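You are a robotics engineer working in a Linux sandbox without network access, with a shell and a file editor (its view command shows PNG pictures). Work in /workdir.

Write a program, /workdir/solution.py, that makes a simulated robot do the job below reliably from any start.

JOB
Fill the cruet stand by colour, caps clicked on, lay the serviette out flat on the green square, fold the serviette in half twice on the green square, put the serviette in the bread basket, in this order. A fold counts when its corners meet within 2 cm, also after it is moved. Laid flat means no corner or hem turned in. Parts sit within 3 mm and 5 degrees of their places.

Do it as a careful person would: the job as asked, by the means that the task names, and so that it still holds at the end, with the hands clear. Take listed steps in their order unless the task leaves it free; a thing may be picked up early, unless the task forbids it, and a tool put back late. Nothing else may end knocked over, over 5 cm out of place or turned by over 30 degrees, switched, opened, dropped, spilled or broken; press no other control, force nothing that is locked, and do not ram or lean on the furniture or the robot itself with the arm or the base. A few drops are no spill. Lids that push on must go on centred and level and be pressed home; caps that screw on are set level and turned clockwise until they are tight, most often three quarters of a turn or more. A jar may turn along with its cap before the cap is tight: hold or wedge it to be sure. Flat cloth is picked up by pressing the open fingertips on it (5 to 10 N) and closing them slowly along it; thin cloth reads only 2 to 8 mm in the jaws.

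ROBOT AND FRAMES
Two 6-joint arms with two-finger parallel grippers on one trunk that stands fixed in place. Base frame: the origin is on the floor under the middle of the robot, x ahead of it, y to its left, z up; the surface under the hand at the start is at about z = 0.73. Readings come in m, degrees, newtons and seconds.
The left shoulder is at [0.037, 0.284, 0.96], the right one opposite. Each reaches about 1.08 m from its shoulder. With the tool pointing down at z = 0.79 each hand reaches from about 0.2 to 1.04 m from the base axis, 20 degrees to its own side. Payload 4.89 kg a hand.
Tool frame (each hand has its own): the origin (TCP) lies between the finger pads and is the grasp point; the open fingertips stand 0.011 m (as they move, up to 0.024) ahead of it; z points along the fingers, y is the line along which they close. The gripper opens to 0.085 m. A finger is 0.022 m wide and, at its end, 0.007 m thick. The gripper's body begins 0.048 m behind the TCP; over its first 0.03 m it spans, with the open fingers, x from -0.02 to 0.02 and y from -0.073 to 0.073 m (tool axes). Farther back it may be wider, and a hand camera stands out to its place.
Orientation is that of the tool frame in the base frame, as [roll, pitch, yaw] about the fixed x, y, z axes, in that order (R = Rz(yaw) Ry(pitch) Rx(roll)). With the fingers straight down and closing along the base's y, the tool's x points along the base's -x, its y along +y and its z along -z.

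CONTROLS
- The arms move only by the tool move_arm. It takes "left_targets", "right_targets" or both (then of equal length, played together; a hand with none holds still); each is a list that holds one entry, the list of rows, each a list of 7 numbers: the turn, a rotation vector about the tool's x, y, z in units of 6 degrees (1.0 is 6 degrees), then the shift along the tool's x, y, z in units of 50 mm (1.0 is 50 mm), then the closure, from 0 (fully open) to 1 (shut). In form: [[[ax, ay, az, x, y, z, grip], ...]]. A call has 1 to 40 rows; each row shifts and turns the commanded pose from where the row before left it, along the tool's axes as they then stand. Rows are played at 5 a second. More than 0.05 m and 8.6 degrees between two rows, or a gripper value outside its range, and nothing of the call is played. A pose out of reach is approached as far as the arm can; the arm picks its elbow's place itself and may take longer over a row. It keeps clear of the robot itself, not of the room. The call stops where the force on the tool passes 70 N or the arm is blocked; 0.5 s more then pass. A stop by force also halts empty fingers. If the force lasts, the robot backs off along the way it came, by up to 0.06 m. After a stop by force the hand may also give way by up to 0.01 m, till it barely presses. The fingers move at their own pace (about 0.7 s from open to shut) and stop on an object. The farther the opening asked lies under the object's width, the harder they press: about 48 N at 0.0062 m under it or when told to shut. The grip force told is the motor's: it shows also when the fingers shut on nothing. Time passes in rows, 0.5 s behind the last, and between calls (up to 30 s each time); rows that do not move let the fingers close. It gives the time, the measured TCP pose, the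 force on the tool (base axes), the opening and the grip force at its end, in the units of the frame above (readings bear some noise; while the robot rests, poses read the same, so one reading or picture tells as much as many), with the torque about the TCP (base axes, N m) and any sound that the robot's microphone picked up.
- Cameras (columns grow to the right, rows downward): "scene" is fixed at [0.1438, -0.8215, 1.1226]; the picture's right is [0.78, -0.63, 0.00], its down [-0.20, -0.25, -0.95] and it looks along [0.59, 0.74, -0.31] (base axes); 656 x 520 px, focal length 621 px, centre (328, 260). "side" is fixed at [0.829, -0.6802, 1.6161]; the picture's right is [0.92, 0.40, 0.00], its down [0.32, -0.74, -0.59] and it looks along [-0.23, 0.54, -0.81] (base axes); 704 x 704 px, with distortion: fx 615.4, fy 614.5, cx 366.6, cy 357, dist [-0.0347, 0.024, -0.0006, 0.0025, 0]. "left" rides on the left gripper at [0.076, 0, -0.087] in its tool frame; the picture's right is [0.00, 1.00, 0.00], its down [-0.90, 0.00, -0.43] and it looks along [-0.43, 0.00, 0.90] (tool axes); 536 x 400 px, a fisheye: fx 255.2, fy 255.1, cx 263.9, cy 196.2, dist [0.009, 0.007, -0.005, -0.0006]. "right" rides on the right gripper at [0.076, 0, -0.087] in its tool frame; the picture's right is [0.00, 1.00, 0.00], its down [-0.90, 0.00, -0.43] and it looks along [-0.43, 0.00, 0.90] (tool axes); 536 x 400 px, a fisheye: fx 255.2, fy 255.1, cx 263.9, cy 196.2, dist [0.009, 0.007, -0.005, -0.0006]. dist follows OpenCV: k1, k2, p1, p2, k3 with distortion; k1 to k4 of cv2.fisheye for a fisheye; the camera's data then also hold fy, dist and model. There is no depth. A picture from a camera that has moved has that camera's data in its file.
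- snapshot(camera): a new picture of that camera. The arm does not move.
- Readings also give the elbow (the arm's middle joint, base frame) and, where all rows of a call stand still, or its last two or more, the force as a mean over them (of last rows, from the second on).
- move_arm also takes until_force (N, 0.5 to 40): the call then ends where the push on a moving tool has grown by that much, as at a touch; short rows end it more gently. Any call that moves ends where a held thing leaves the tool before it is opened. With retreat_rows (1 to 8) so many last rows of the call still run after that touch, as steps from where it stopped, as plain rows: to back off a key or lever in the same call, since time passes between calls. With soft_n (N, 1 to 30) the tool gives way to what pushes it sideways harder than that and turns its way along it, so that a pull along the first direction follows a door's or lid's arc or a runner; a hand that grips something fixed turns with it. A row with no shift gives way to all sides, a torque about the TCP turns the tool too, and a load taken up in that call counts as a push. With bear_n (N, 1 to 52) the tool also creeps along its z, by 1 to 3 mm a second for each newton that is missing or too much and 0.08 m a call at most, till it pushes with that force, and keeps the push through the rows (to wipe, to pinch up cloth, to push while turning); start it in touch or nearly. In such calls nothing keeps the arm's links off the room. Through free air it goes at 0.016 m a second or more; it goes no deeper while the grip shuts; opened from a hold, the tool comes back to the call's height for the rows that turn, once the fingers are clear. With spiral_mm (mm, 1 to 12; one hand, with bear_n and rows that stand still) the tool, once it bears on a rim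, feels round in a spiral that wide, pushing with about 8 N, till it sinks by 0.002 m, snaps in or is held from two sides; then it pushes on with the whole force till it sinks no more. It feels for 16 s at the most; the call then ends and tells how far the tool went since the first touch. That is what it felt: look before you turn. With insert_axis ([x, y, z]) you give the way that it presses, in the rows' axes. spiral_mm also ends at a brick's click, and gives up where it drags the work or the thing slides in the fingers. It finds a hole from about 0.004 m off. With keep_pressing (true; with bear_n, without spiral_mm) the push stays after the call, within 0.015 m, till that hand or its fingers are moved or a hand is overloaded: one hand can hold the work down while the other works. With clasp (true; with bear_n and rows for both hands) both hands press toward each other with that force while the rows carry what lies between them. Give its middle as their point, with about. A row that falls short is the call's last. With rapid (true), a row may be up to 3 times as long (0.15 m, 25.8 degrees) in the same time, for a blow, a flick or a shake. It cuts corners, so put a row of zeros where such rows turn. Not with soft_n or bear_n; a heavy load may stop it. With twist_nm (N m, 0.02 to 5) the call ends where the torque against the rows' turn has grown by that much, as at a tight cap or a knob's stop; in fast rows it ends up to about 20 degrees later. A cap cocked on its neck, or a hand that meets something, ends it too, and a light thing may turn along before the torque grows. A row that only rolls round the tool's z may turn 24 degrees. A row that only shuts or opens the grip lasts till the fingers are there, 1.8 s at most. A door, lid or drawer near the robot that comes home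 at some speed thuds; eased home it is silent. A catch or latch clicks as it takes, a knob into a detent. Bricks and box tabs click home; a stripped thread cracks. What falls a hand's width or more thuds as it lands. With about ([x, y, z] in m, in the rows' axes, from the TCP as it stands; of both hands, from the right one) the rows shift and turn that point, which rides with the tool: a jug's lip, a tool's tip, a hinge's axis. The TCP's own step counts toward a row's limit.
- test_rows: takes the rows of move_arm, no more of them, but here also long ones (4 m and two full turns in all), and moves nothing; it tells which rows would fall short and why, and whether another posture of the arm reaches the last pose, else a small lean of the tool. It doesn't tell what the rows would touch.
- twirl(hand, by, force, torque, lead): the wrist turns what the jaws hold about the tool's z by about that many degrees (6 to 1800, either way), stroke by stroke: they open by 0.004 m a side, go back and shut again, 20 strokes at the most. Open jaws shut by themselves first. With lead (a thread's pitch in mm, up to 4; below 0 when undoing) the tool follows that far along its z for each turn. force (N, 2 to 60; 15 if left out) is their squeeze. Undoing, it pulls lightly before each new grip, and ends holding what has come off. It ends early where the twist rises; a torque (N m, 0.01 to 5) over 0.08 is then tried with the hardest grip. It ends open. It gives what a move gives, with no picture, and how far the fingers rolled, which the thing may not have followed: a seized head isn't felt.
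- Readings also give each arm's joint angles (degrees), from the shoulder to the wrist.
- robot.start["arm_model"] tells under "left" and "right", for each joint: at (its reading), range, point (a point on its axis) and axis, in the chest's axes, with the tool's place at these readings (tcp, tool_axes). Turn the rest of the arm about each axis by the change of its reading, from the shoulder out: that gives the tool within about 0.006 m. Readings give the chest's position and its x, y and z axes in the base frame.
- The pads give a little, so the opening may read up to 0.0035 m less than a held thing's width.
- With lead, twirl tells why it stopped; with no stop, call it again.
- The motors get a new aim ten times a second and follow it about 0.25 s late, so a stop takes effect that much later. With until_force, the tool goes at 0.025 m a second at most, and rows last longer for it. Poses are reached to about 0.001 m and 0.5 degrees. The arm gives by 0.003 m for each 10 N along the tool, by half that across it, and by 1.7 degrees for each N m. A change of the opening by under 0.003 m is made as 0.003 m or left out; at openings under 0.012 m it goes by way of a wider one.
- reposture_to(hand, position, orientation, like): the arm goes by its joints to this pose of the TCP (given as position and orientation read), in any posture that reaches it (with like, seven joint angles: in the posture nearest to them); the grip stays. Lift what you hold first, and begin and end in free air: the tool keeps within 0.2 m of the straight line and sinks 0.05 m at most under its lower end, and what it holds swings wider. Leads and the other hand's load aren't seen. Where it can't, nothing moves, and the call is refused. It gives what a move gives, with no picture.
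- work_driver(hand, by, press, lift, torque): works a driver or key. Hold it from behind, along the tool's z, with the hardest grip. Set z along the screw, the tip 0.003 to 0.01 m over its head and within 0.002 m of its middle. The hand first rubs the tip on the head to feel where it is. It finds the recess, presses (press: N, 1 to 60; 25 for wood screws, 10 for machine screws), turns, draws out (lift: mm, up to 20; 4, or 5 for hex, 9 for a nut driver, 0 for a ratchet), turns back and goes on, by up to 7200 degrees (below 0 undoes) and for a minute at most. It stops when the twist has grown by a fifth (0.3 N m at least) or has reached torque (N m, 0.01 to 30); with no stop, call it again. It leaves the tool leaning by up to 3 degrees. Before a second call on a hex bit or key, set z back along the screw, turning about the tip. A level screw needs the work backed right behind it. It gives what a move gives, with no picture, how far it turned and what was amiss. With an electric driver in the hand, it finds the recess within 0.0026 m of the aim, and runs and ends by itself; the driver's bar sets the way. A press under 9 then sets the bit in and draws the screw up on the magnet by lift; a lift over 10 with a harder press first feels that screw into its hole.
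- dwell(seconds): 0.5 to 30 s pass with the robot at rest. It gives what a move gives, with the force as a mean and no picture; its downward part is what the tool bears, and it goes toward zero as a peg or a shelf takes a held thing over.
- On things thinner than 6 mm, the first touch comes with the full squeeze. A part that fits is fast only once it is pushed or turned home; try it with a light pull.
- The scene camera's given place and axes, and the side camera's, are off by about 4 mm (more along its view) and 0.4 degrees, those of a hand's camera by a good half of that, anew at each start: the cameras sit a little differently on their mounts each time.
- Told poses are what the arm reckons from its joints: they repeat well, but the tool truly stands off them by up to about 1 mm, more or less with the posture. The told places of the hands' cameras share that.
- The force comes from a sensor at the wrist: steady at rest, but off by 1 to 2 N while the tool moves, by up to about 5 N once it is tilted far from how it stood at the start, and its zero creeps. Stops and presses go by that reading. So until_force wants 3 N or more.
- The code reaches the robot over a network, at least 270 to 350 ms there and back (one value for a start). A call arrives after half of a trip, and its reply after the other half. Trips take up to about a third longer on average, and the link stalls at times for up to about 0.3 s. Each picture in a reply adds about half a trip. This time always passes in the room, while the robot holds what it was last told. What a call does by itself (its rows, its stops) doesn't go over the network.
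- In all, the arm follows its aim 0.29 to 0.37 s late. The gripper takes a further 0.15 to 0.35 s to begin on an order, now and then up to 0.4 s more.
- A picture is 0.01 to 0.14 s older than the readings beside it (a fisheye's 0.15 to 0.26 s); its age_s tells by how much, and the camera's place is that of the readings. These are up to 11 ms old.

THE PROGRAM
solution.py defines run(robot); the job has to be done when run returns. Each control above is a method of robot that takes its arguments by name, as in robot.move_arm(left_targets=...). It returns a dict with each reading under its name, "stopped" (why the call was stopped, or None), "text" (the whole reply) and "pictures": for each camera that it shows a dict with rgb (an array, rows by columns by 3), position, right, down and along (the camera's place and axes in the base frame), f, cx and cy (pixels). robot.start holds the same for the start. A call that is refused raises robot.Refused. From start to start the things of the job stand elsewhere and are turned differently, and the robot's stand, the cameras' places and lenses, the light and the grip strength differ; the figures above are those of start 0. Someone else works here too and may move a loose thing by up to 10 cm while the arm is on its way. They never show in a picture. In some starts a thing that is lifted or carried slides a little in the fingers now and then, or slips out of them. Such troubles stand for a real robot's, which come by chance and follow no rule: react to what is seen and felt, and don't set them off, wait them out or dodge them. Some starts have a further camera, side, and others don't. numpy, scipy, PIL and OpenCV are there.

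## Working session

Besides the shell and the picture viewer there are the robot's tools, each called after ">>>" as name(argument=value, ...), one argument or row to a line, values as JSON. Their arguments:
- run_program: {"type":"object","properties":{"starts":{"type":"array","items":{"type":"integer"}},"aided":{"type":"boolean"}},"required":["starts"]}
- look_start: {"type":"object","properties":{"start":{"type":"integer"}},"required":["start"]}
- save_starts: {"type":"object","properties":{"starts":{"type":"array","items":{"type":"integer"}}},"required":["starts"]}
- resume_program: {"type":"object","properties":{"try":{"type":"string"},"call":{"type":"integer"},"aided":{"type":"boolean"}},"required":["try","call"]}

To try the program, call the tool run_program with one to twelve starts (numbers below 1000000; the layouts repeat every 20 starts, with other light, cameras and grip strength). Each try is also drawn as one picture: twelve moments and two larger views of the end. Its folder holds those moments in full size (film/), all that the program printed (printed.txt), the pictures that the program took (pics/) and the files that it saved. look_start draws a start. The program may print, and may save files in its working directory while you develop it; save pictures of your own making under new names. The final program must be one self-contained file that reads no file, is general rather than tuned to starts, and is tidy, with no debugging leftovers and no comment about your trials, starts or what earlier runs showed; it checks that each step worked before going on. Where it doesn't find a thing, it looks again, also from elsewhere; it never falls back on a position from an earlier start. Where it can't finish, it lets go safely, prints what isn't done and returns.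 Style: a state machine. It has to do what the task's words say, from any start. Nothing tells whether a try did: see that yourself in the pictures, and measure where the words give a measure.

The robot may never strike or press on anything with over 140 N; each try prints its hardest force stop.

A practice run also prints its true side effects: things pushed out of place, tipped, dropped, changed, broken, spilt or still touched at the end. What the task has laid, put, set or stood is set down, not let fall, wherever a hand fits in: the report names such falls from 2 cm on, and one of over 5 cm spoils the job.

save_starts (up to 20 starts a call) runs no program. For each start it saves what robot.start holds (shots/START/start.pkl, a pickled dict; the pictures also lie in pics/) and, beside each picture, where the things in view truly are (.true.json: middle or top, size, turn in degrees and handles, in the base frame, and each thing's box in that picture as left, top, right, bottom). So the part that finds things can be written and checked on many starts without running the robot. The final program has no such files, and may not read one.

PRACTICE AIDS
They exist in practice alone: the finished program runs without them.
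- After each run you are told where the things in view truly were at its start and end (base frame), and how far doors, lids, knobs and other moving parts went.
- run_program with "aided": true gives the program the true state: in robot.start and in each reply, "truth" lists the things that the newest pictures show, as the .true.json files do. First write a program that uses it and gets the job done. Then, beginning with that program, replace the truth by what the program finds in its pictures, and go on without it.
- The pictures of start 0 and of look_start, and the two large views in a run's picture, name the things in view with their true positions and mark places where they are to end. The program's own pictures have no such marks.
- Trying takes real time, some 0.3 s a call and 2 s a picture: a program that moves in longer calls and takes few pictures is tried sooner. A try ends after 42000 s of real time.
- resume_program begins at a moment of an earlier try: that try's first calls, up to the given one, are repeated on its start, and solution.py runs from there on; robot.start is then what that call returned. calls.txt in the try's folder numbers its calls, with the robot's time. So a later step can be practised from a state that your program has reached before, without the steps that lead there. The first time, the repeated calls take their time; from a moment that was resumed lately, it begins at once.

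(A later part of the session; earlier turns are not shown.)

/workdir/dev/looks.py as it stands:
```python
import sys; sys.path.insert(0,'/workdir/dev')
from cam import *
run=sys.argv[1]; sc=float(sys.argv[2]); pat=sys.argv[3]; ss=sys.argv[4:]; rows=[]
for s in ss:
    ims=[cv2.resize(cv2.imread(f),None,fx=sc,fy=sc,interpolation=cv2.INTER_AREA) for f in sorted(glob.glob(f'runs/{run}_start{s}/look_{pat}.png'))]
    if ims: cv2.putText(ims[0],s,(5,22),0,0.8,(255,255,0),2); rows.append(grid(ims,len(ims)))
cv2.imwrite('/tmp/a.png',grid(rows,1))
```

>>> run_program(
  starts=[0,1,2,3,4,5,6,7,8,9,10,11],
  aided=true,
)

```text
start 0: the program ran to its end; ended at 226 s after 114 calls; force stops 0; side effects: none; picture: runs/009_start0/film.png
truly, at the start (base frame, m): cruet stand middle [0.687, -0.315, 0.742], turned -85.0 degrees; oil cruet middle [0.572, -0.446, 0.78], turned 171.0 degrees; vinegar cruet middle [0.581, -0.212, 0.78], turned -50.0 degrees; salt cruet middle [0.6, -0.296, 0.757], turned -78.0 degrees; pepper cruet middle [0.602, -0.362, 0.757], turned -83.0 degrees; oil cap middle [0.52, -0.246, 0.739], turned -112.0 degrees; vinegar cap middle [0.54, -0.332, 0.739], turned -131.0 degrees; salt cap middle [0.514, -0.39, 0.739], turned 83.0 degrees; pepper cap middle [0.551, -0.1, 0.739], turned 47.0 degrees; serviette middle [0.697, 0.045, 0.748], its own corners [[0.68, 0.114, 0.731], [0.627, 0.055, 0.731], [0.745, -0.075, 0.731], [0.783, 0.071, 0.731]], 28% lying open; green square top [0.7, 0.35, 0.73], turned -90.0 degrees; basket top [0.853, -0.32, 0.734], turned -90.0 degrees
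truly, at the end (base frame, m): cruet stand middle [0.687, -0.315, 0.742], turned -85.0 degrees; oil cruet middle [0.572, -0.446, 0.78], turned 171.0 degrees; vinegar cruet middle [0.581, -0.212, 0.78], turned -50.0 degrees; salt cruet middle [0.6, -0.296, 0.757], turned -78.0 degrees; pepper cruet middle [0.602, -0.362, 0.757], turned -83.0 degrees; oil cap middle [0.52, -0.246, 0.739], turned -112.0 degrees; vinegar cap middle [0.54, -0.332, 0.739], turned -131.0 degrees; salt cap middle [0.514, -0.39, 0.739], turned 83.0 degrees; pepper cap middle [0.551, -0.1, 0.739], turned 47.0 degrees; serviette middle [0.628, 0.238, 0.733], its own corners [[0.715, 0.418, 0.736], [0.452, 0.32, 0.73], [0.583, 0.079, 0.731], [0.807, 0.151, 0.732]], 89% lying open; green square top [0.7, 0.35, 0.73], turned -90.0 degrees; basket top [0.853, -0.32, 0.734], turned -90.0 degrees
{'grip': 'diag', 'close': 'bear', 'endlean': 30, 'inset': 0.028}
flat False 8 0.89 t 2095

start 1: the program ran to its end; ended at 360 s after 139 calls; force stops 0; side effects: none; picture: runs/009_start1/film.png
truly, at the start (base frame, m): cruet stand middle [0.68, -0.388, 0.742], turned -97.0 degrees; oil cruet middle [0.595, -0.475, 0.78], turned -90.0 degrees; vinegar cruet middle [0.588, -0.243, 0.78], turned -90.0 degrees; salt cruet middle [0.552, -0.298, 0.757], turned -91.0 degrees; pepper cruet middle [0.595, -0.4, 0.757], turned -90.0 degrees; oil cap middle [0.534, -0.352, 0.739], turned 7.0 degrees; vinegar cap middle [0.521, -0.443, 0.739], turned 92.0 degrees; salt cap middle [0.537, -0.5, 0.739], turned 41.0 degrees; pepper cap middle [0.514, -0.108, 0.739], turned -87.0 degrees; serviette middle [0.671, -0.053, 0.746], its own corners [[0.674, 0.008, 0.73], [0.61, -0.048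, 0.731], [0.665, -0.182, 0.731], [0.75, -0.067, 0.731]], 31% lying open; green square top [0.7, 0.3, 0.73], turned -90.0 degrees; basket top [0.853, -0.37, 0.734], turned -90.0 degrees
truly, at the end (base frame, m): cruet stand middle [0.68, -0.388, 0.742], turned -97.0 degrees; oil cruet middle [0.595, -0.475, 0.78], turned -90.0 degrees; vinegar cruet middle [0.588, -0.243, 0.78], turned -90.0 degrees; salt cruet middle [0.552, -0.298, 0.757], turned -91.0 degrees; pepper cruet middle [0.595, -0.4, 0.757], turned -90.0 degrees; oil cap middle [0.534, -0.352, 0.739], turned 7.0 degrees; vinegar cap middle [0.521, -0.443, 0.739], turned 92.0 degrees; salt cap middle [0.537, -0.5, 0.739], turned 41.0 degrees; pepper cap middle [0.514, -0.108, 0.739], turned -87.0 degrees; serviette middle [0.849, -0.365, 0.743], its own corners [[0.782, -0.312, 0.735], [0.795, -0.305, 0.735], [0.782, -0.301, 0.736], [0.776, -0.313, 0.735]], 25% lying open; green square top [0.7, 0.3, 0.73], turned -90.0 degrees; basket top [0.853, -0.37, 0.734], turned -90.0 degrees; bread basket middle [0.853, -0.37, 0.75], turned -90.0 degrees; folded t-shirt middle [1.11, -0.376, 0.761], turned 91.0 degrees; folded t-shirt middle [1.1, -0.38, 0.74], turned 89.0 degrees
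{'grip': 'perp', 'close': 'bear', 'endlean': 0, 'inset': 0.028}
flat False 6 0.99 t 2413
spread of corners 0.021 t 3740

start 2: the program ran to its end; ended at 331 s after 151 calls; force stops 0; side effects: none; picture: runs/009_start2/film.png
truly, at the start (base frame, m): cruet stand middle [0.695, -0.538, 0.742], turned -92.0 degrees; oil cruet middle [0.563, -0.619, 0.78], turned 42.0 degrees; vinegar cruet middle [0.61, -0.413, 0.78], turned -91.0 degrees; salt cruet middle [0.603, -0.481, 0.757], turned -111.0 degrees; pepper cruet middle [0.555, -0.543, 0.757], turned 14.0 degrees; oil cap middle [0.612, -0.537, 0.739], turned -120.0 degrees; vinegar cap middle [0.542, -0.388, 0.739], turned -100.0 degrees; salt cap middle [0.499, -0.615, 0.739], turned -14.0 degrees; pepper cap middle [0.516, -0.312, 0.739], turned 167.0 degrees; serviette middle [0.698, -0.195, 0.746], its own corners [[0.699, -0.14, 0.733], [0.633, -0.184, 0.731], [0.689, -0.316, 0.731], [0.784, -0.161, 0.731]], 32% lying open; green square top [0.7, 0.15, 0.73], turned -90.0 degrees; basket top [0.853, -0.52, 0.734], turned -90.0 degrees
truly, at the end (base frame, m): cruet stand middle [0.695, -0.538, 0.742], turned -92.0 degrees; oil cruet middle [0.563, -0.619, 0.78], turned 42.0 degrees; vinegar cruet middle [0.61, -0.413, 0.78], turned -91.0 degrees; salt cruet middle [0.603, -0.481, 0.757], turned -111.0 degrees; pepper cruet middle [0.555, -0.543, 0.757], turned 14.0 degrees; oil cap middle [0.612, -0.537, 0.739], turned -120.0 degrees; vinegar cap middle [0.542, -0.388, 0.739], turned -100.0 degrees; salt cap middle [0.499, -0.615, 0.739], turned -14.0 degrees; pepper cap middle [0.516, -0.312, 0.739], turned 167.0 degrees; serviette middle [0.854, -0.519, 0.743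], its own corners [[0.762, -0.468, 0.735], [0.844, -0.477, 0.734], [0.813, -0.423, 0.739], [0.834, -0.424, 0.735]], 27% lying open; green square top [0.7, 0.15, 0.73], turned -90.0 degrees; basket top [0.853, -0.52, 0.734], turned -90.0 degrees; bread basket middle [0.853, -0.52, 0.75], turned -90.0 degrees; folded t-shirt middle [1.11, -0.525, 0.761], turned 91.0 degrees; folded t-shirt middle [1.1, -0.529, 0.74], turned 89.0 degrees
{'grip': 'diag', 'close': 'plain', 'endlean': 20, 'inset': 0.028}
flat False 4 0.91 t 2340
spread of corners 0.084 t 3623

start 3: the program ran to its end; ended at 386 s after 135 calls; force stops 0; side effects: none; picture: runs/009_start3/film.png
truly, at the start (base frame, m): cruet stand middle [0.596, -0.388, 0.742], turned -87.0 degrees; oil cruet middle [0.492, -0.487, 0.78], turned -100.0 degrees; vinegar cruet middle [0.462, -0.246, 0.78], turned -96.0 degrees; salt cruet middle [0.508, -0.314, 0.757], turned -64.0 degrees; pepper cruet middle [0.472, -0.406, 0.757], turned 138.0 degrees; oil cap middle [0.451, -0.324, 0.739], turned -31.0 degrees; vinegar cap middle [0.397, -0.378, 0.739], turned 156.0 degrees; salt cap middle [0.422, -0.468, 0.739], turned 154.0 degrees; pepper cap middle [0.456, -0.158, 0.739], turned -132.0 degrees; serviette middle [0.564, -0.033, 0.746], its own corners [[0.553, 0.028, 0.731], [0.49, -0.031, 0.731], [0.534, -0.181, 0.731], [0.688, -0.049, 0.731]], 37% lying open; green square top [0.6, 0.3, 0.73], turned -90.0 degrees; basket top [0.753, -0.37, 0.734], turned -90.0 degrees; bread basket middle [0.753, -0.37, 0.75], turned -90.0 degrees
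truly, at the end (base frame, m): cruet stand middle [0.596, -0.388, 0.742], turned -87.0 degrees; oil cruet middle [0.492, -0.487, 0.78], turned -100.0 degrees; vinegar cruet middle [0.462, -0.246, 0.78], turned -96.0 degrees; salt cruet middle [0.508, -0.314, 0.757], turned -64.0 degrees; pepper cruet middle [0.472, -0.406, 0.757], turned 138.0 degrees; oil cap middle [0.451, -0.324, 0.739], turned -31.0 degrees; vinegar cap middle [0.397, -0.378, 0.739], turned 156.0 degrees; salt cap middle [0.422, -0.468, 0.739], turned 154.0 degrees; pepper cap middle [0.456, -0.158, 0.739], turned -132.0 degrees; serviette middle [0.762, -0.358, 0.747], its own corners [[0.657, -0.321, 0.747], [0.789, -0.333, 0.735], [0.822, -0.289, 0.735], [0.676, -0.322, 0.736]], 25% lying open; green square top [0.6, 0.3, 0.73], turned -90.0 degrees; basket top [0.753, -0.37, 0.734], turned -90.0 degrees; bread basket middle [0.753, -0.37, 0.75], turned -90.0 degrees; folded t-shirt middle [1.01, -0.376, 0.761], turned 91.0 degrees; folded t-shirt middle [1.0, -0.38, 0.74], turned 89.0 degrees
{'grip': 'perp', 'close': 'plain', 'endlean': 30, 'inset': 0.028}
flat False 5 0.9 t 2792
spread of corners 0.169 t 4457

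start 4: the program ran to its end; ended at 378 s after 159 calls; force stops 0; side effects: none; picture: runs/009_start4/film.png
truly, at the start (base frame, m): cruet stand middle [0.59, -0.396, 0.742], turned 83.0 degrees; oil cruet middle [0.478, -0.477, 0.78], turned -74.0 degrees; vinegar cruet middle [0.465, -0.205, 0.78], turned -88.0 degrees; salt cruet middle [0.505, -0.348, 0.757], turned -90.0 degrees; pepper cruet middle [0.461, -0.405, 0.757], turned -81.0 degrees; oil cap middle [0.492, -0.282, 0.739], turned -63.0 degrees; vinegar cap middle [0.416, -0.305, 0.739], turned 122.0 degrees; salt cap middle [0.414, -0.464, 0.739], turned -101.0 degrees; pepper cap middle [0.448, -0.147, 0.739], turned 120.0 degrees; serviette middle [0.513, -0.049, 0.746], its own corners [[0.515, 0.013, 0.73], [0.445, -0.025, 0.731], [0.518, -0.181, 0.731], [0.615, -0.102, 0.731]], 30% lying open; green square top [0.6, 0.3, 0.73], turned -90.0 degrees; basket top [0.753, -0.37, 0.734], turned -90.0 degrees; bread basket middle [0.753, -0.37, 0.75], turned -90.0 degrees
truly, at the end (base frame, m): cruet stand middle [0.59, -0.396, 0.742], turned 83.0 degrees; oil cruet middle [0.478, -0.477, 0.78], turned -74.0 degrees; vinegar cruet middle [0.465, -0.205, 0.78], turned -88.0 degrees; salt cruet middle [0.505, -0.348, 0.757], turned -90.0 degrees; pepper cruet middle [0.461, -0.405, 0.757], turned -81.0 degrees; oil cap middle [0.492, -0.282, 0.739], turned -63.0 degrees; vinegar cap middle [0.416, -0.305, 0.739], turned 122.0 degrees; salt cap middle [0.414, -0.464, 0.739], turned -101.0 degrees; pepper cap middle [0.448, -0.147, 0.739], turned 120.0 degrees; serviette middle [0.753, -0.365, 0.739], its own corners [[0.679, -0.297, 0.735], [0.683, -0.311,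 0.735], [0.687, -0.296, 0.735], [0.7, -0.316, 0.744]], 26% lying open; green square top [0.6, 0.3, 0.73], turned -90.0 degrees; basket top [0.753, -0.37, 0.734], turned -90.0 degrees; bread basket middle [0.753, -0.37, 0.75], turned -90.0 degrees; folded t-shirt middle [1.01, -0.376, 0.761], turned 91.0 degrees; folded t-shirt middle [1.0, -0.38, 0.74], turned 89.0 degrees
{'grip': 'diag', 'close': 'bear', 'endlean': 0, 'inset': 0.012}
flat False 8 0.94 t 2316
spread of corners 0.03 t 3514

start 5: the program ran to its end; ended at 318 s after 127 calls; force stops 0; side effects: none; picture: runs/009_start5/film.png
truly, at the start (base frame, m): cruet stand middle [0.704, -0.418, 0.742], turned 90.0 degrees; oil cruet middle [0.601, -0.533, 0.78], turned -145.0 degrees; vinegar cruet middle [0.518, -0.257, 0.78], turned -96.0 degrees; salt cruet middle [0.612, -0.398, 0.757], turned -97.0 degrees; pepper cruet middle [0.622, -0.463, 0.757], turned -69.0 degrees; oil cap middle [0.493, -0.369, 0.739], turned -6.0 degrees; vinegar cap middle [0.553, -0.431, 0.739], turned 85.0 degrees; salt cap middle [0.51, -0.543, 0.739], turned 179.0 degrees; pepper cap middle [0.567, -0.322, 0.739], turned 170.0 degrees; serviette middle [0.655, -0.082, 0.746], its own corners [[0.639, -0.023, 0.731], [0.591, -0.089, 0.731], [0.684, -0.202, 0.731], [0.78, -0.088, 0.731]], 31% lying open; green square top [0.7, 0.25, 0.73], turned -90.0 degrees; basket top [0.853, -0.42, 0.734], turned -90.0 degrees
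truly, at the end (base frame, m): cruet stand middle [0.704, -0.418, 0.742], turned 90.0 degrees; oil cruet middle [0.601, -0.533, 0.78], turned -145.0 degrees; vinegar cruet middle [0.518, -0.257, 0.78], turned -96.0 degrees; salt cruet middle [0.612, -0.398, 0.757], turned -97.0 degrees; pepper cruet middle [0.622, -0.463, 0.757], turned -69.0 degrees; oil cap middle [0.493, -0.369, 0.739], turned -6.0 degrees; vinegar cap middle [0.553, -0.431, 0.739], turned 85.0 degrees; salt cap middle [0.51, -0.543, 0.739], turned 179.0 degrees; pepper cap middle [0.567, -0.322, 0.739], turned 170.0 degrees; serviette middle [0.869, -0.388, 0.754], its own corners [[0.783, -0.395, 0.735], [0.915, -0.33, 0.76], [0.888, -0.3, 0.731], [0.787, -0.347, 0.737]], 30% lying open; green square top [0.7, 0.25, 0.73], turned -90.0 degrees; basket top [0.853, -0.42, 0.734], turned -90.0 degrees; bread basket middle [0.853, -0.42, 0.75], turned -90.0 degrees; folded t-shirt middle [1.11, -0.426, 0.761], turned 91.0 degrees; folded t-shirt middle [1.1, -0.43, 0.74], turned 89.0 degrees
{'grip': 'perp', 'close': 'bear', 'endlean': 20, 'inset': 0.012}
flat True 6 0.94 t 1804
spread of corners 0.149 t 3408

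start 6: the program ran to its end; ended at 353 s after 138 calls; force stops 0; side effects: none; picture: runs/009_start6/film.png
truly, at the start (base frame, m): cruet stand middle [0.595, -0.428, 0.742], turned -93.0 degrees; oil cruet middle [0.502, -0.518, 0.78], turned 84.0 degrees; vinegar cruet middle [0.5, -0.297, 0.78], turned -91.0 degrees; salt cruet middle [0.506, -0.378, 0.757], turned 110.0 degrees; pepper cruet middle [0.482, -0.454, 0.757], turned -108.0 degrees; oil cap middle [0.45, -0.362, 0.739], turned -65.0 degrees; vinegar cap middle [0.4, -0.486, 0.739], turned 48.0 degrees; salt cap middle [0.392, -0.54, 0.739], turned -14.0 degrees; pepper cap middle [0.446, -0.202, 0.739], turned 38.0 degrees; serviette middle [0.571, -0.112, 0.746], its own corners [[0.562, -0.04, 0.73], [0.495, -0.11, 0.731], [0.567, -0.246, 0.731], [0.692, -0.115, 0.731]], 34% lying open; green square top [0.6, 0.25, 0.73], turned -90.0 degrees; basket top [0.753, -0.428, 0.734], turned -91.0 degrees
truly, at the end (base frame, m): cruet stand middle [0.595, -0.428, 0.742], turned -93.0 degrees; oil cruet middle [0.502, -0.518, 0.78], turned 84.0 degrees; vinegar cruet middle [0.5, -0.297, 0.78], turned -91.0 degrees; salt cruet middle [0.506, -0.378, 0.757], turned 110.0 degrees; pepper cruet middle [0.482, -0.454, 0.757], turned -108.0 degrees; oil cap middle [0.45, -0.362, 0.739], turned -65.0 degrees; vinegar cap middle [0.4, -0.486, 0.739], turned 48.0 degrees; salt cap middle [0.392, -0.54, 0.739], turned -14.0 degrees; pepper cap middle [0.446, -0.202, 0.739], turned 38.0 degrees; serviette middle [0.759, -0.419, 0.75], its own corners [[0.675, -0.385, 0.735], [0.679, -0.397, 0.735], [0.771, -0.368, 0.749], [0.774, -0.287, 0.747]], 33% lying open; green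 square top [0.6, 0.25, 0.73], turned -90.0 degrees; basket top [0.753, -0.428, 0.734], turned -91.0 degrees; bread basket middle [0.753, -0.428, 0.75], turned -91.0 degrees; folded t-shirt middle [1.01, -0.426, 0.761], turned 91.0 degrees; folded t-shirt middle [1.0, -0.43, 0.74], turned 89.0 degrees
{'grip': 'diag', 'close': 'plain', 'endlean': 30, 'inset': 0.012}
flat False 4 0.94 t 2346
spread of corners 0.146 t 3793

start 7: the program ran to its end; ended at 329 s after 122 calls; force stops 0; side effects: none; picture: runs/009_start7/film.png
truly, at the start (base frame, m): cruet stand middle [0.699, -0.435, 0.742], turned -90.0 degrees; oil cruet middle [0.58, -0.533, 0.78], turned -82.0 degrees; vinegar cruet middle [0.6, -0.296, 0.78], turned -90.0 degrees; salt cruet middle [0.596, -0.36, 0.757], turned 22.0 degrees; pepper cruet middle [0.549, -0.432, 0.757], turned -109.0 degrees; oil cap middle [0.514, -0.29, 0.739], turned -108.0 degrees; vinegar cap middle [0.532, -0.374, 0.739], turned -35.0 degrees; salt cap middle [0.502, -0.526, 0.739], turned 5.0 degrees; pepper cap middle [0.532, -0.212, 0.739], turned -137.0 degrees; serviette middle [0.677, -0.117, 0.745], its own corners [[0.668, -0.062, 0.73], [0.601, -0.103, 0.731], [0.68, -0.248, 0.731], [0.766, -0.118, 0.731]], 33% lying open; green square top [0.7, 0.25, 0.73], turned -90.0 degrees; basket top [0.853, -0.42, 0.734], turned -90.0 degrees
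truly, at the end (base frame, m): cruet stand middle [0.699, -0.435, 0.742], turned -90.0 degrees; oil cruet middle [0.58, -0.533, 0.78], turned -82.0 degrees; vinegar cruet middle [0.6, -0.296, 0.78], turned -90.0 degrees; salt cruet middle [0.596, -0.36, 0.757], turned 22.0 degrees; pepper cruet middle [0.549, -0.432, 0.757], turned -109.0 degrees; oil cap middle [0.514, -0.29, 0.739], turned -108.0 degrees; vinegar cap middle [0.532, -0.374, 0.739], turned -35.0 degrees; salt cap middle [0.502, -0.526, 0.739], turned 5.0 degrees; pepper cap middle [0.532, -0.212, 0.739], turned -137.0 degrees; serviette middle [0.855, -0.416, 0.747], its own corners [[0.772, -0.371, 0.735], [0.882, -0.404, 0.734], [0.92, -0.374, 0.735], [0.765, -0.351, 0.734]], 26% lying open; green square top [0.7, 0.25, 0.73], turned -90.0 degrees; basket top [0.853, -0.42, 0.734], turned -90.0 degrees; bread basket middle [0.853, -0.42, 0.75], turned -90.0 degrees; folded t-shirt middle [1.11, -0.425, 0.761], turned 91.0 degrees; folded t-shirt middle [1.1, -0.429, 0.74], turned 89.0 degrees
{'grip': 'perp', 'close': 'plain', 'endlean': 0, 'inset': 0.012}
flat False 3 0.88 t 2412
spread of corners 0.157 t 3671

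start 8: the program ran to its end; ended at 353 s after 121 calls; force stops 0; side effects: none; picture: runs/009_start8/film.png
truly, at the start (base frame, m): cruet stand middle [0.601, -0.344, 0.742], turned -89.0 degrees; oil cruet middle [0.52, -0.473, 0.78], turned -5.0 degrees; vinegar cruet middle [0.448, -0.131, 0.78], turned -106.0 degrees; salt cruet middle [0.507, -0.303, 0.757], turned -130.0 degrees; pepper cruet middle [0.511, -0.383, 0.757], turned -70.0 degrees; oil cap middle [0.446, -0.274, 0.739], turned -153.0 degrees; vinegar cap middle [0.456, -0.394, 0.739], turned 27.0 degrees; salt cap middle [0.45, -0.468, 0.739], turned 65.0 degrees; pepper cap middle [0.462, -0.213, 0.739], turned 8.0 degrees; serviette middle [0.583, -0.019, 0.747], its own corners [[0.57, 0.045, 0.731], [0.509, -0.019, 0.731], [0.59, -0.156, 0.731], [0.668, 0.002, 0.731]], 30% lying open; green square top [0.6, 0.3, 0.73], turned -90.0 degrees; basket top [0.753, -0.37, 0.734], turned -90.0 degrees; bread basket middle [0.753, -0.37, 0.75], turned -90.0 degrees
truly, at the end (base frame, m): cruet stand middle [0.601, -0.344, 0.742], turned -89.0 degrees; oil cruet middle [0.52, -0.473, 0.78], turned -5.0 degrees; vinegar cruet middle [0.448, -0.131, 0.78], turned -106.0 degrees; salt cruet middle [0.507, -0.303, 0.757], turned -130.0 degrees; pepper cruet middle [0.511, -0.383, 0.757], turned -70.0 degrees; oil cap middle [0.446, -0.274, 0.739], turned -153.0 degrees; vinegar cap middle [0.456, -0.394, 0.739], turned 27.0 degrees; salt cap middle [0.45, -0.468, 0.739], turned 65.0 degrees; pepper cap middle [0.462, -0.213, 0.739], turned 8.0 degrees; serviette middle [0.753, -0.365, 0.747], its own corners [[0.715, -0.297, 0.741], [0.752, -0.287, 0.735],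 [0.826, -0.269, 0.737], [0.679, -0.356, 0.735]], 28% lying open; green square top [0.6, 0.3, 0.73], turned -90.0 degrees; basket top [0.753, -0.37, 0.734], turned -90.0 degrees; bread basket middle [0.753, -0.37, 0.75], turned -90.0 degrees; folded t-shirt middle [1.01, -0.375, 0.761], turned 91.0 degrees; folded t-shirt middle [1.0, -0.379, 0.74], turned 89.0 degrees
{'grip': 'diag', 'close': 'bear', 'endlean': 20, 'inset': 0.028}
flat False 3 0.95 t 2448
spread of corners 0.171 t 3848

start 9: the program ran to its end; ended at 328 s after 119 calls; force stops 0; side effects: none; picture: runs/009_start9/film.png
truly, at the start (base frame, m): cruet stand middle [0.641, -0.484, 0.742], turned -86.0 degrees; oil cruet middle [0.525, -0.561, 0.78], turned 3.0 degrees; vinegar cruet middle [0.475, -0.366, 0.78], turned -98.0 degrees; salt cruet middle [0.538, -0.411, 0.757], turned -69.0 degrees; pepper cruet middle [0.519, -0.501, 0.757], turned 1.0 degrees; oil cap middle [0.471, -0.434, 0.739], turned 88.0 degrees; vinegar cap middle [0.454, -0.482, 0.739], turned 148.0 degrees; salt cap middle [0.443, -0.551, 0.739], turned 54.0 degrees; pepper cap middle [0.503, -0.189, 0.739], turned 16.0 degrees; serviette middle [0.629, -0.142, 0.746], its own corners [[0.628, -0.069, 0.731], [0.547, -0.125, 0.731], [0.613, -0.278, 0.731], [0.719, -0.163, 0.731]], 35% lying open; green square top [0.65, 0.2, 0.73], turned -90.0 degrees; basket top [0.803, -0.47, 0.734], turned -90.0 degrees
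truly, at the end (base frame, m): cruet stand middle [0.641, -0.484, 0.742], turned -86.0 degrees; oil cruet middle [0.525, -0.561, 0.78], turned 3.0 degrees; vinegar cruet middle [0.475, -0.366, 0.78], turned -98.0 degrees; salt cruet middle [0.538, -0.411, 0.757], turned -69.0 degrees; pepper cruet middle [0.519, -0.501, 0.757], turned 1.0 degrees; oil cap middle [0.471, -0.434, 0.739], turned 88.0 degrees; vinegar cap middle [0.454, -0.482, 0.739], turned 148.0 degrees; salt cap middle [0.443, -0.551, 0.739], turned 54.0 degrees; pepper cap middle [0.503, -0.189, 0.739], turned 16.0 degrees; serviette middle [0.817, -0.445, 0.752], its own corners [[0.73, -0.415, 0.736], [0.752, -0.447, 0.735], [0.841, -0.402, 0.735], [0.865, -0.365, 0.754]], 24% lying open; green square top [0.65, 0.2, 0.73], turned -90.0 degrees; basket top [0.803, -0.47, 0.734], turned -90.0 degrees; bread basket middle [0.803, -0.47, 0.75], turned -90.0 degrees; folded t-shirt middle [1.06, -0.476, 0.761], turned 91.0 degrees; folded t-shirt middle [1.05, -0.48, 0.74], turned 89.0 degrees
{'grip': 'perp', 'close': 'bear', 'endlean': 30, 'inset': 0.028}
flat False 4 0.93 t 2301
spread of corners 0.145 t 3599

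start 10: the program ran to its end; ended at 339 s after 110 calls; force stops 0; side effects: none; picture: runs/009_start10/film.png
truly, at the start (base frame, m): cruet stand middle [0.702, -0.417, 0.742], turned -90.0 degrees; oil cruet middle [0.612, -0.517, 0.78], turned 85.0 degrees; vinegar cruet middle [0.557, -0.21, 0.78], turned -101.0 degrees; salt cruet middle [0.605, -0.306, 0.757], turned -139.0 degrees; pepper cruet middle [0.634, -0.41, 0.757], turned -93.0 degrees; oil cap middle [0.575, -0.392, 0.739], turned 124.0 degrees; vinegar cap middle [0.567, -0.454, 0.739], turned -59.0 degrees; salt cap middle [0.493, -0.504, 0.739], turned -33.0 degrees; pepper cap middle [0.518, -0.327, 0.739], turned -32.0 degrees; serviette middle [0.666, -0.072, 0.746], its own corners [[0.638, 0.02, 0.731], [0.585, -0.064, 0.733], [0.69, -0.204, 0.731], [0.784, -0.048, 0.731]], 35% lying open; green square top [0.7, 0.25, 0.73], turned -90.0 degrees; basket top [0.852, -0.431, 0.734], turned -90.0 degrees; bread basket middle [0.852, -0.431, 0.75], turned -90.0 degrees
truly, at the end (base frame, m): cruet stand middle [0.702, -0.417, 0.742], turned -90.0 degrees; oil cruet middle [0.612, -0.517, 0.78], turned 85.0 degrees; vinegar cruet middle [0.557, -0.21, 0.78], turned -101.0 degrees; salt cruet middle [0.605, -0.306, 0.757], turned -139.0 degrees; pepper cruet middle [0.634, -0.41, 0.757], turned -93.0 degrees; oil cap middle [0.575, -0.392, 0.739], turned 124.0 degrees; vinegar cap middle [0.567, -0.454, 0.739], turned -59.0 degrees; salt cap middle [0.493, -0.504, 0.739], turned -33.0 degrees; pepper cap middle [0.518, -0.327, 0.739], turned -32.0 degrees; serviette middle [0.853, -0.427, 0.743], its own corners [[0.779, -0.358, 0.735], [0.793, -0.357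, 0.735], [0.793, -0.342, 0.735], [0.838, -0.343, 0.74]], 25% lying open; green square top [0.7, 0.25, 0.73], turned -90.0 degrees; basket top [0.852, -0.43, 0.734], turned -90.0 degrees; bread basket middle [0.852, -0.43, 0.75], turned -90.0 degrees; folded t-shirt middle [1.11, -0.426, 0.761], turned 91.0 degrees; folded t-shirt middle [1.1, -0.43, 0.74], turned 89.0 degrees
{'grip': 'diag', 'close': 'plain', 'endlean': 0, 'inset': 0.028}
flat True 3 1.0 t 2114
spread of corners 0.061 t 3693

start 11: the program ran to its end; ended at 362 s after 139 calls; force stops 0; side effects: none; picture: runs/009_start11/film.png
truly, at the start (base frame, m): cruet stand middle [0.643, -0.407, 0.742], turned -87.0 degrees; oil cruet middle [0.552, -0.534, 0.78], turned -95.0 degrees; vinegar cruet middle [0.521, -0.27, 0.78], turned -99.0 degrees; salt cruet middle [0.553, -0.371, 0.757], turned -70.0 degrees; pepper cruet middle [0.557, -0.461, 0.757], turned -64.0 degrees; oil cap middle [0.466, -0.241, 0.739], turned 70.0 degrees; vinegar cap middle [0.446, -0.474, 0.739], turned 153.0 degrees; salt cap middle [0.489, -0.529, 0.739], turned 94.0 degrees; pepper cap middle [0.471, -0.13, 0.739], turned -13.0 degrees; serviette middle [0.633, -0.05, 0.747], its own corners [[0.621, 0.008, 0.731], [0.556, -0.048, 0.731], [0.635, -0.19, 0.731], [0.741, -0.042, 0.731]], 31% lying open; green square top [0.65, 0.25, 0.73], turned -90.0 degrees; basket top [0.803, -0.42, 0.734], turned -90.0 degrees; bread basket middle [0.803, -0.42, 0.75], turned -90.0 degrees
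truly, at the end (base frame, m): cruet stand middle [0.643, -0.407, 0.742], turned -87.0 degrees; oil cruet middle [0.552, -0.534, 0.78], turned -95.0 degrees; vinegar cruet middle [0.521, -0.27, 0.78], turned -99.0 degrees; salt cruet middle [0.553, -0.371, 0.757], turned -70.0 degrees; pepper cruet middle [0.557, -0.461, 0.757], turned -64.0 degrees; oil cap middle [0.466, -0.241, 0.739], turned 70.0 degrees; vinegar cap middle [0.446, -0.474, 0.739], turned 153.0 degrees; salt cap middle [0.489, -0.529, 0.739], turned 94.0 degrees; pepper cap middle [0.471, -0.13, 0.739], turned -13.0 degrees; serviette middle [0.801, -0.389, 0.75], its own corners [[0.707, -0.371, 0.735], [0.752, -0.343, 0.735], [0.861, -0.376, 0.735], [0.847, -0.297, 0.748]], 24% lying open; green square top [0.65, 0.25, 0.73], turned -90.0 degrees; basket top [0.803, -0.42, 0.734], turned -90.0 degrees; bread basket middle [0.803, -0.42, 0.75], turned -90.0 degrees; folded t-shirt middle [1.06, -0.426, 0.761], turned 91.0 degrees; folded t-shirt middle [1.05, -0.43, 0.74], turned 89.0 degrees
{'grip': 'perp', 'close': 'plain', 'endlean': 20, 'inset': 0.028}
flat False 4 0.92 t 2498
spread of corners 0.159 t 3912
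```

```bash
cd /workdir; python3 dev/looks.py 009 0.36 '*' 0 1 2 3 4 5; cp /tmp/a.png /tmp/a1.png;  python3 dev/looks.py 009 0.42 '*' 6 7 8 9 10 11; cp /tmp/a.png /tmp/a2.png; for s in 0 1 2 3 4 5 6 7 8 9 10 11; do echo "== $s: $(grep -E '^(DRAG|LAY|FOLD|CARRY|P )' runs/009_start$s/log.txt | cut -c1-40 | awk '{printf "%s|", ($1=="P")? "P" $3 : ($1=="LAY")? $1 $2 " " $3 : $1}')"; done
```

```text
== 0: DRAG|DRAG|DRAG|DRAG|DRAG|DRAG|DRAG|DRAG|P0.0024|P0.0|P0.0|
== 1: DRAG|DRAG|DRAG|DRAG|DRAG|P0.002|P0.002|LAY-1 0.26|P0.002|P0.002|LAY1 0.254|P0.002|P0.002|FOLD|P0.0062|P0.0055|FOLD|P0.0055|CARRY|
== 2: DRAG|DRAG|P0.002|P0.0|P0.0|DRAG|P0.002|P0.0004|P0.0016|LAY-1 0.242|P0.002|P0.002|FOLD|P0.0016|P0.0023|FOLD|P0.0032|CARRY|
== 3: DRAG|DRAG|DRAG|DRAG|P0.0024|P0.0024|LAY-1 0.256|P0.0024|P0.0024|LAY1 0.254|P0.0032|P0.002|FOLD|P0.002|P0.0032|FOLD|P0.0041|CARRY|
== 4: DRAG|DRAG|DRAG|DRAG|DRAG|P0.0|P0.0|DRAG|DRAG|P0.0015|P0.0019|LAY1 0.238|P0.0019|P0.0019|FOLD|P0.0023|P0.0046|FOLD|P0.003|CARRY|
== 5: DRAG|DRAG|DRAG|DRAG|DRAG|P0.0016|P0.0019|LAY1 0.253|P0.0019|P0.0016|FOLD|P0.0016|P0.0019|FOLD|P0.0019|CARRY|
== 6: DRAG|P0.0024|P0.0016|LAY-1 0.188|DRAG|P0.0016|P0.0016|LAY1 0.244|P0.0016|P0.0016|FOLD|P0.002|P0.002|FOLD|P0.002|CARRY|
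== 7: DRAG|DRAG|P0.002|P0.002|LAY-1 0.225|P0.002|P0.002|LAY1 0.255|P0.0016|P0.0016|FOLD|P0.002|P0.002|FOLD|P0.002|CARRY|
== 8: DRAG|P0.0021|P0.0021|LAY-1 0.246|P0.0023|P0.0017|LAY1 0.238|P0.0021|P0.004|LAY1 0.243|P0.0021|P0.0|P0.0032|FOLD|P0.0032|P0.0017|FOLD|P0.0023|CARRY|
== 9: DRAG|DRAG|DRAG|P0.0075|P0.002|LAY-1 0.243|P0.002|P0.002|LAY1 0.259|P0.0015|P0.002|FOLD|P0.0015|P0.002|FOLD|P0.0015|CARRY|
== 10: DRAG|P0.0016|P0.002|LAY-1 0.228|P0.0016|P0.0016|LAY1 0.238|P0.0016|P0.0023|FOLD|P0.0031|P0.002|FOLD|P0.0023|CARRY|
== 11: DRAG|DRAG|P0.0021|P0.0021|LAY-1 0.249|P0.0016|P0.0023|LAY1 0.263|P0.0021|P0.0021|LAY1 0.259|P0.0021|P0.0052|FOLD|P0.0021|P0.0016|FOLD|P0.0023|CARRY|
```

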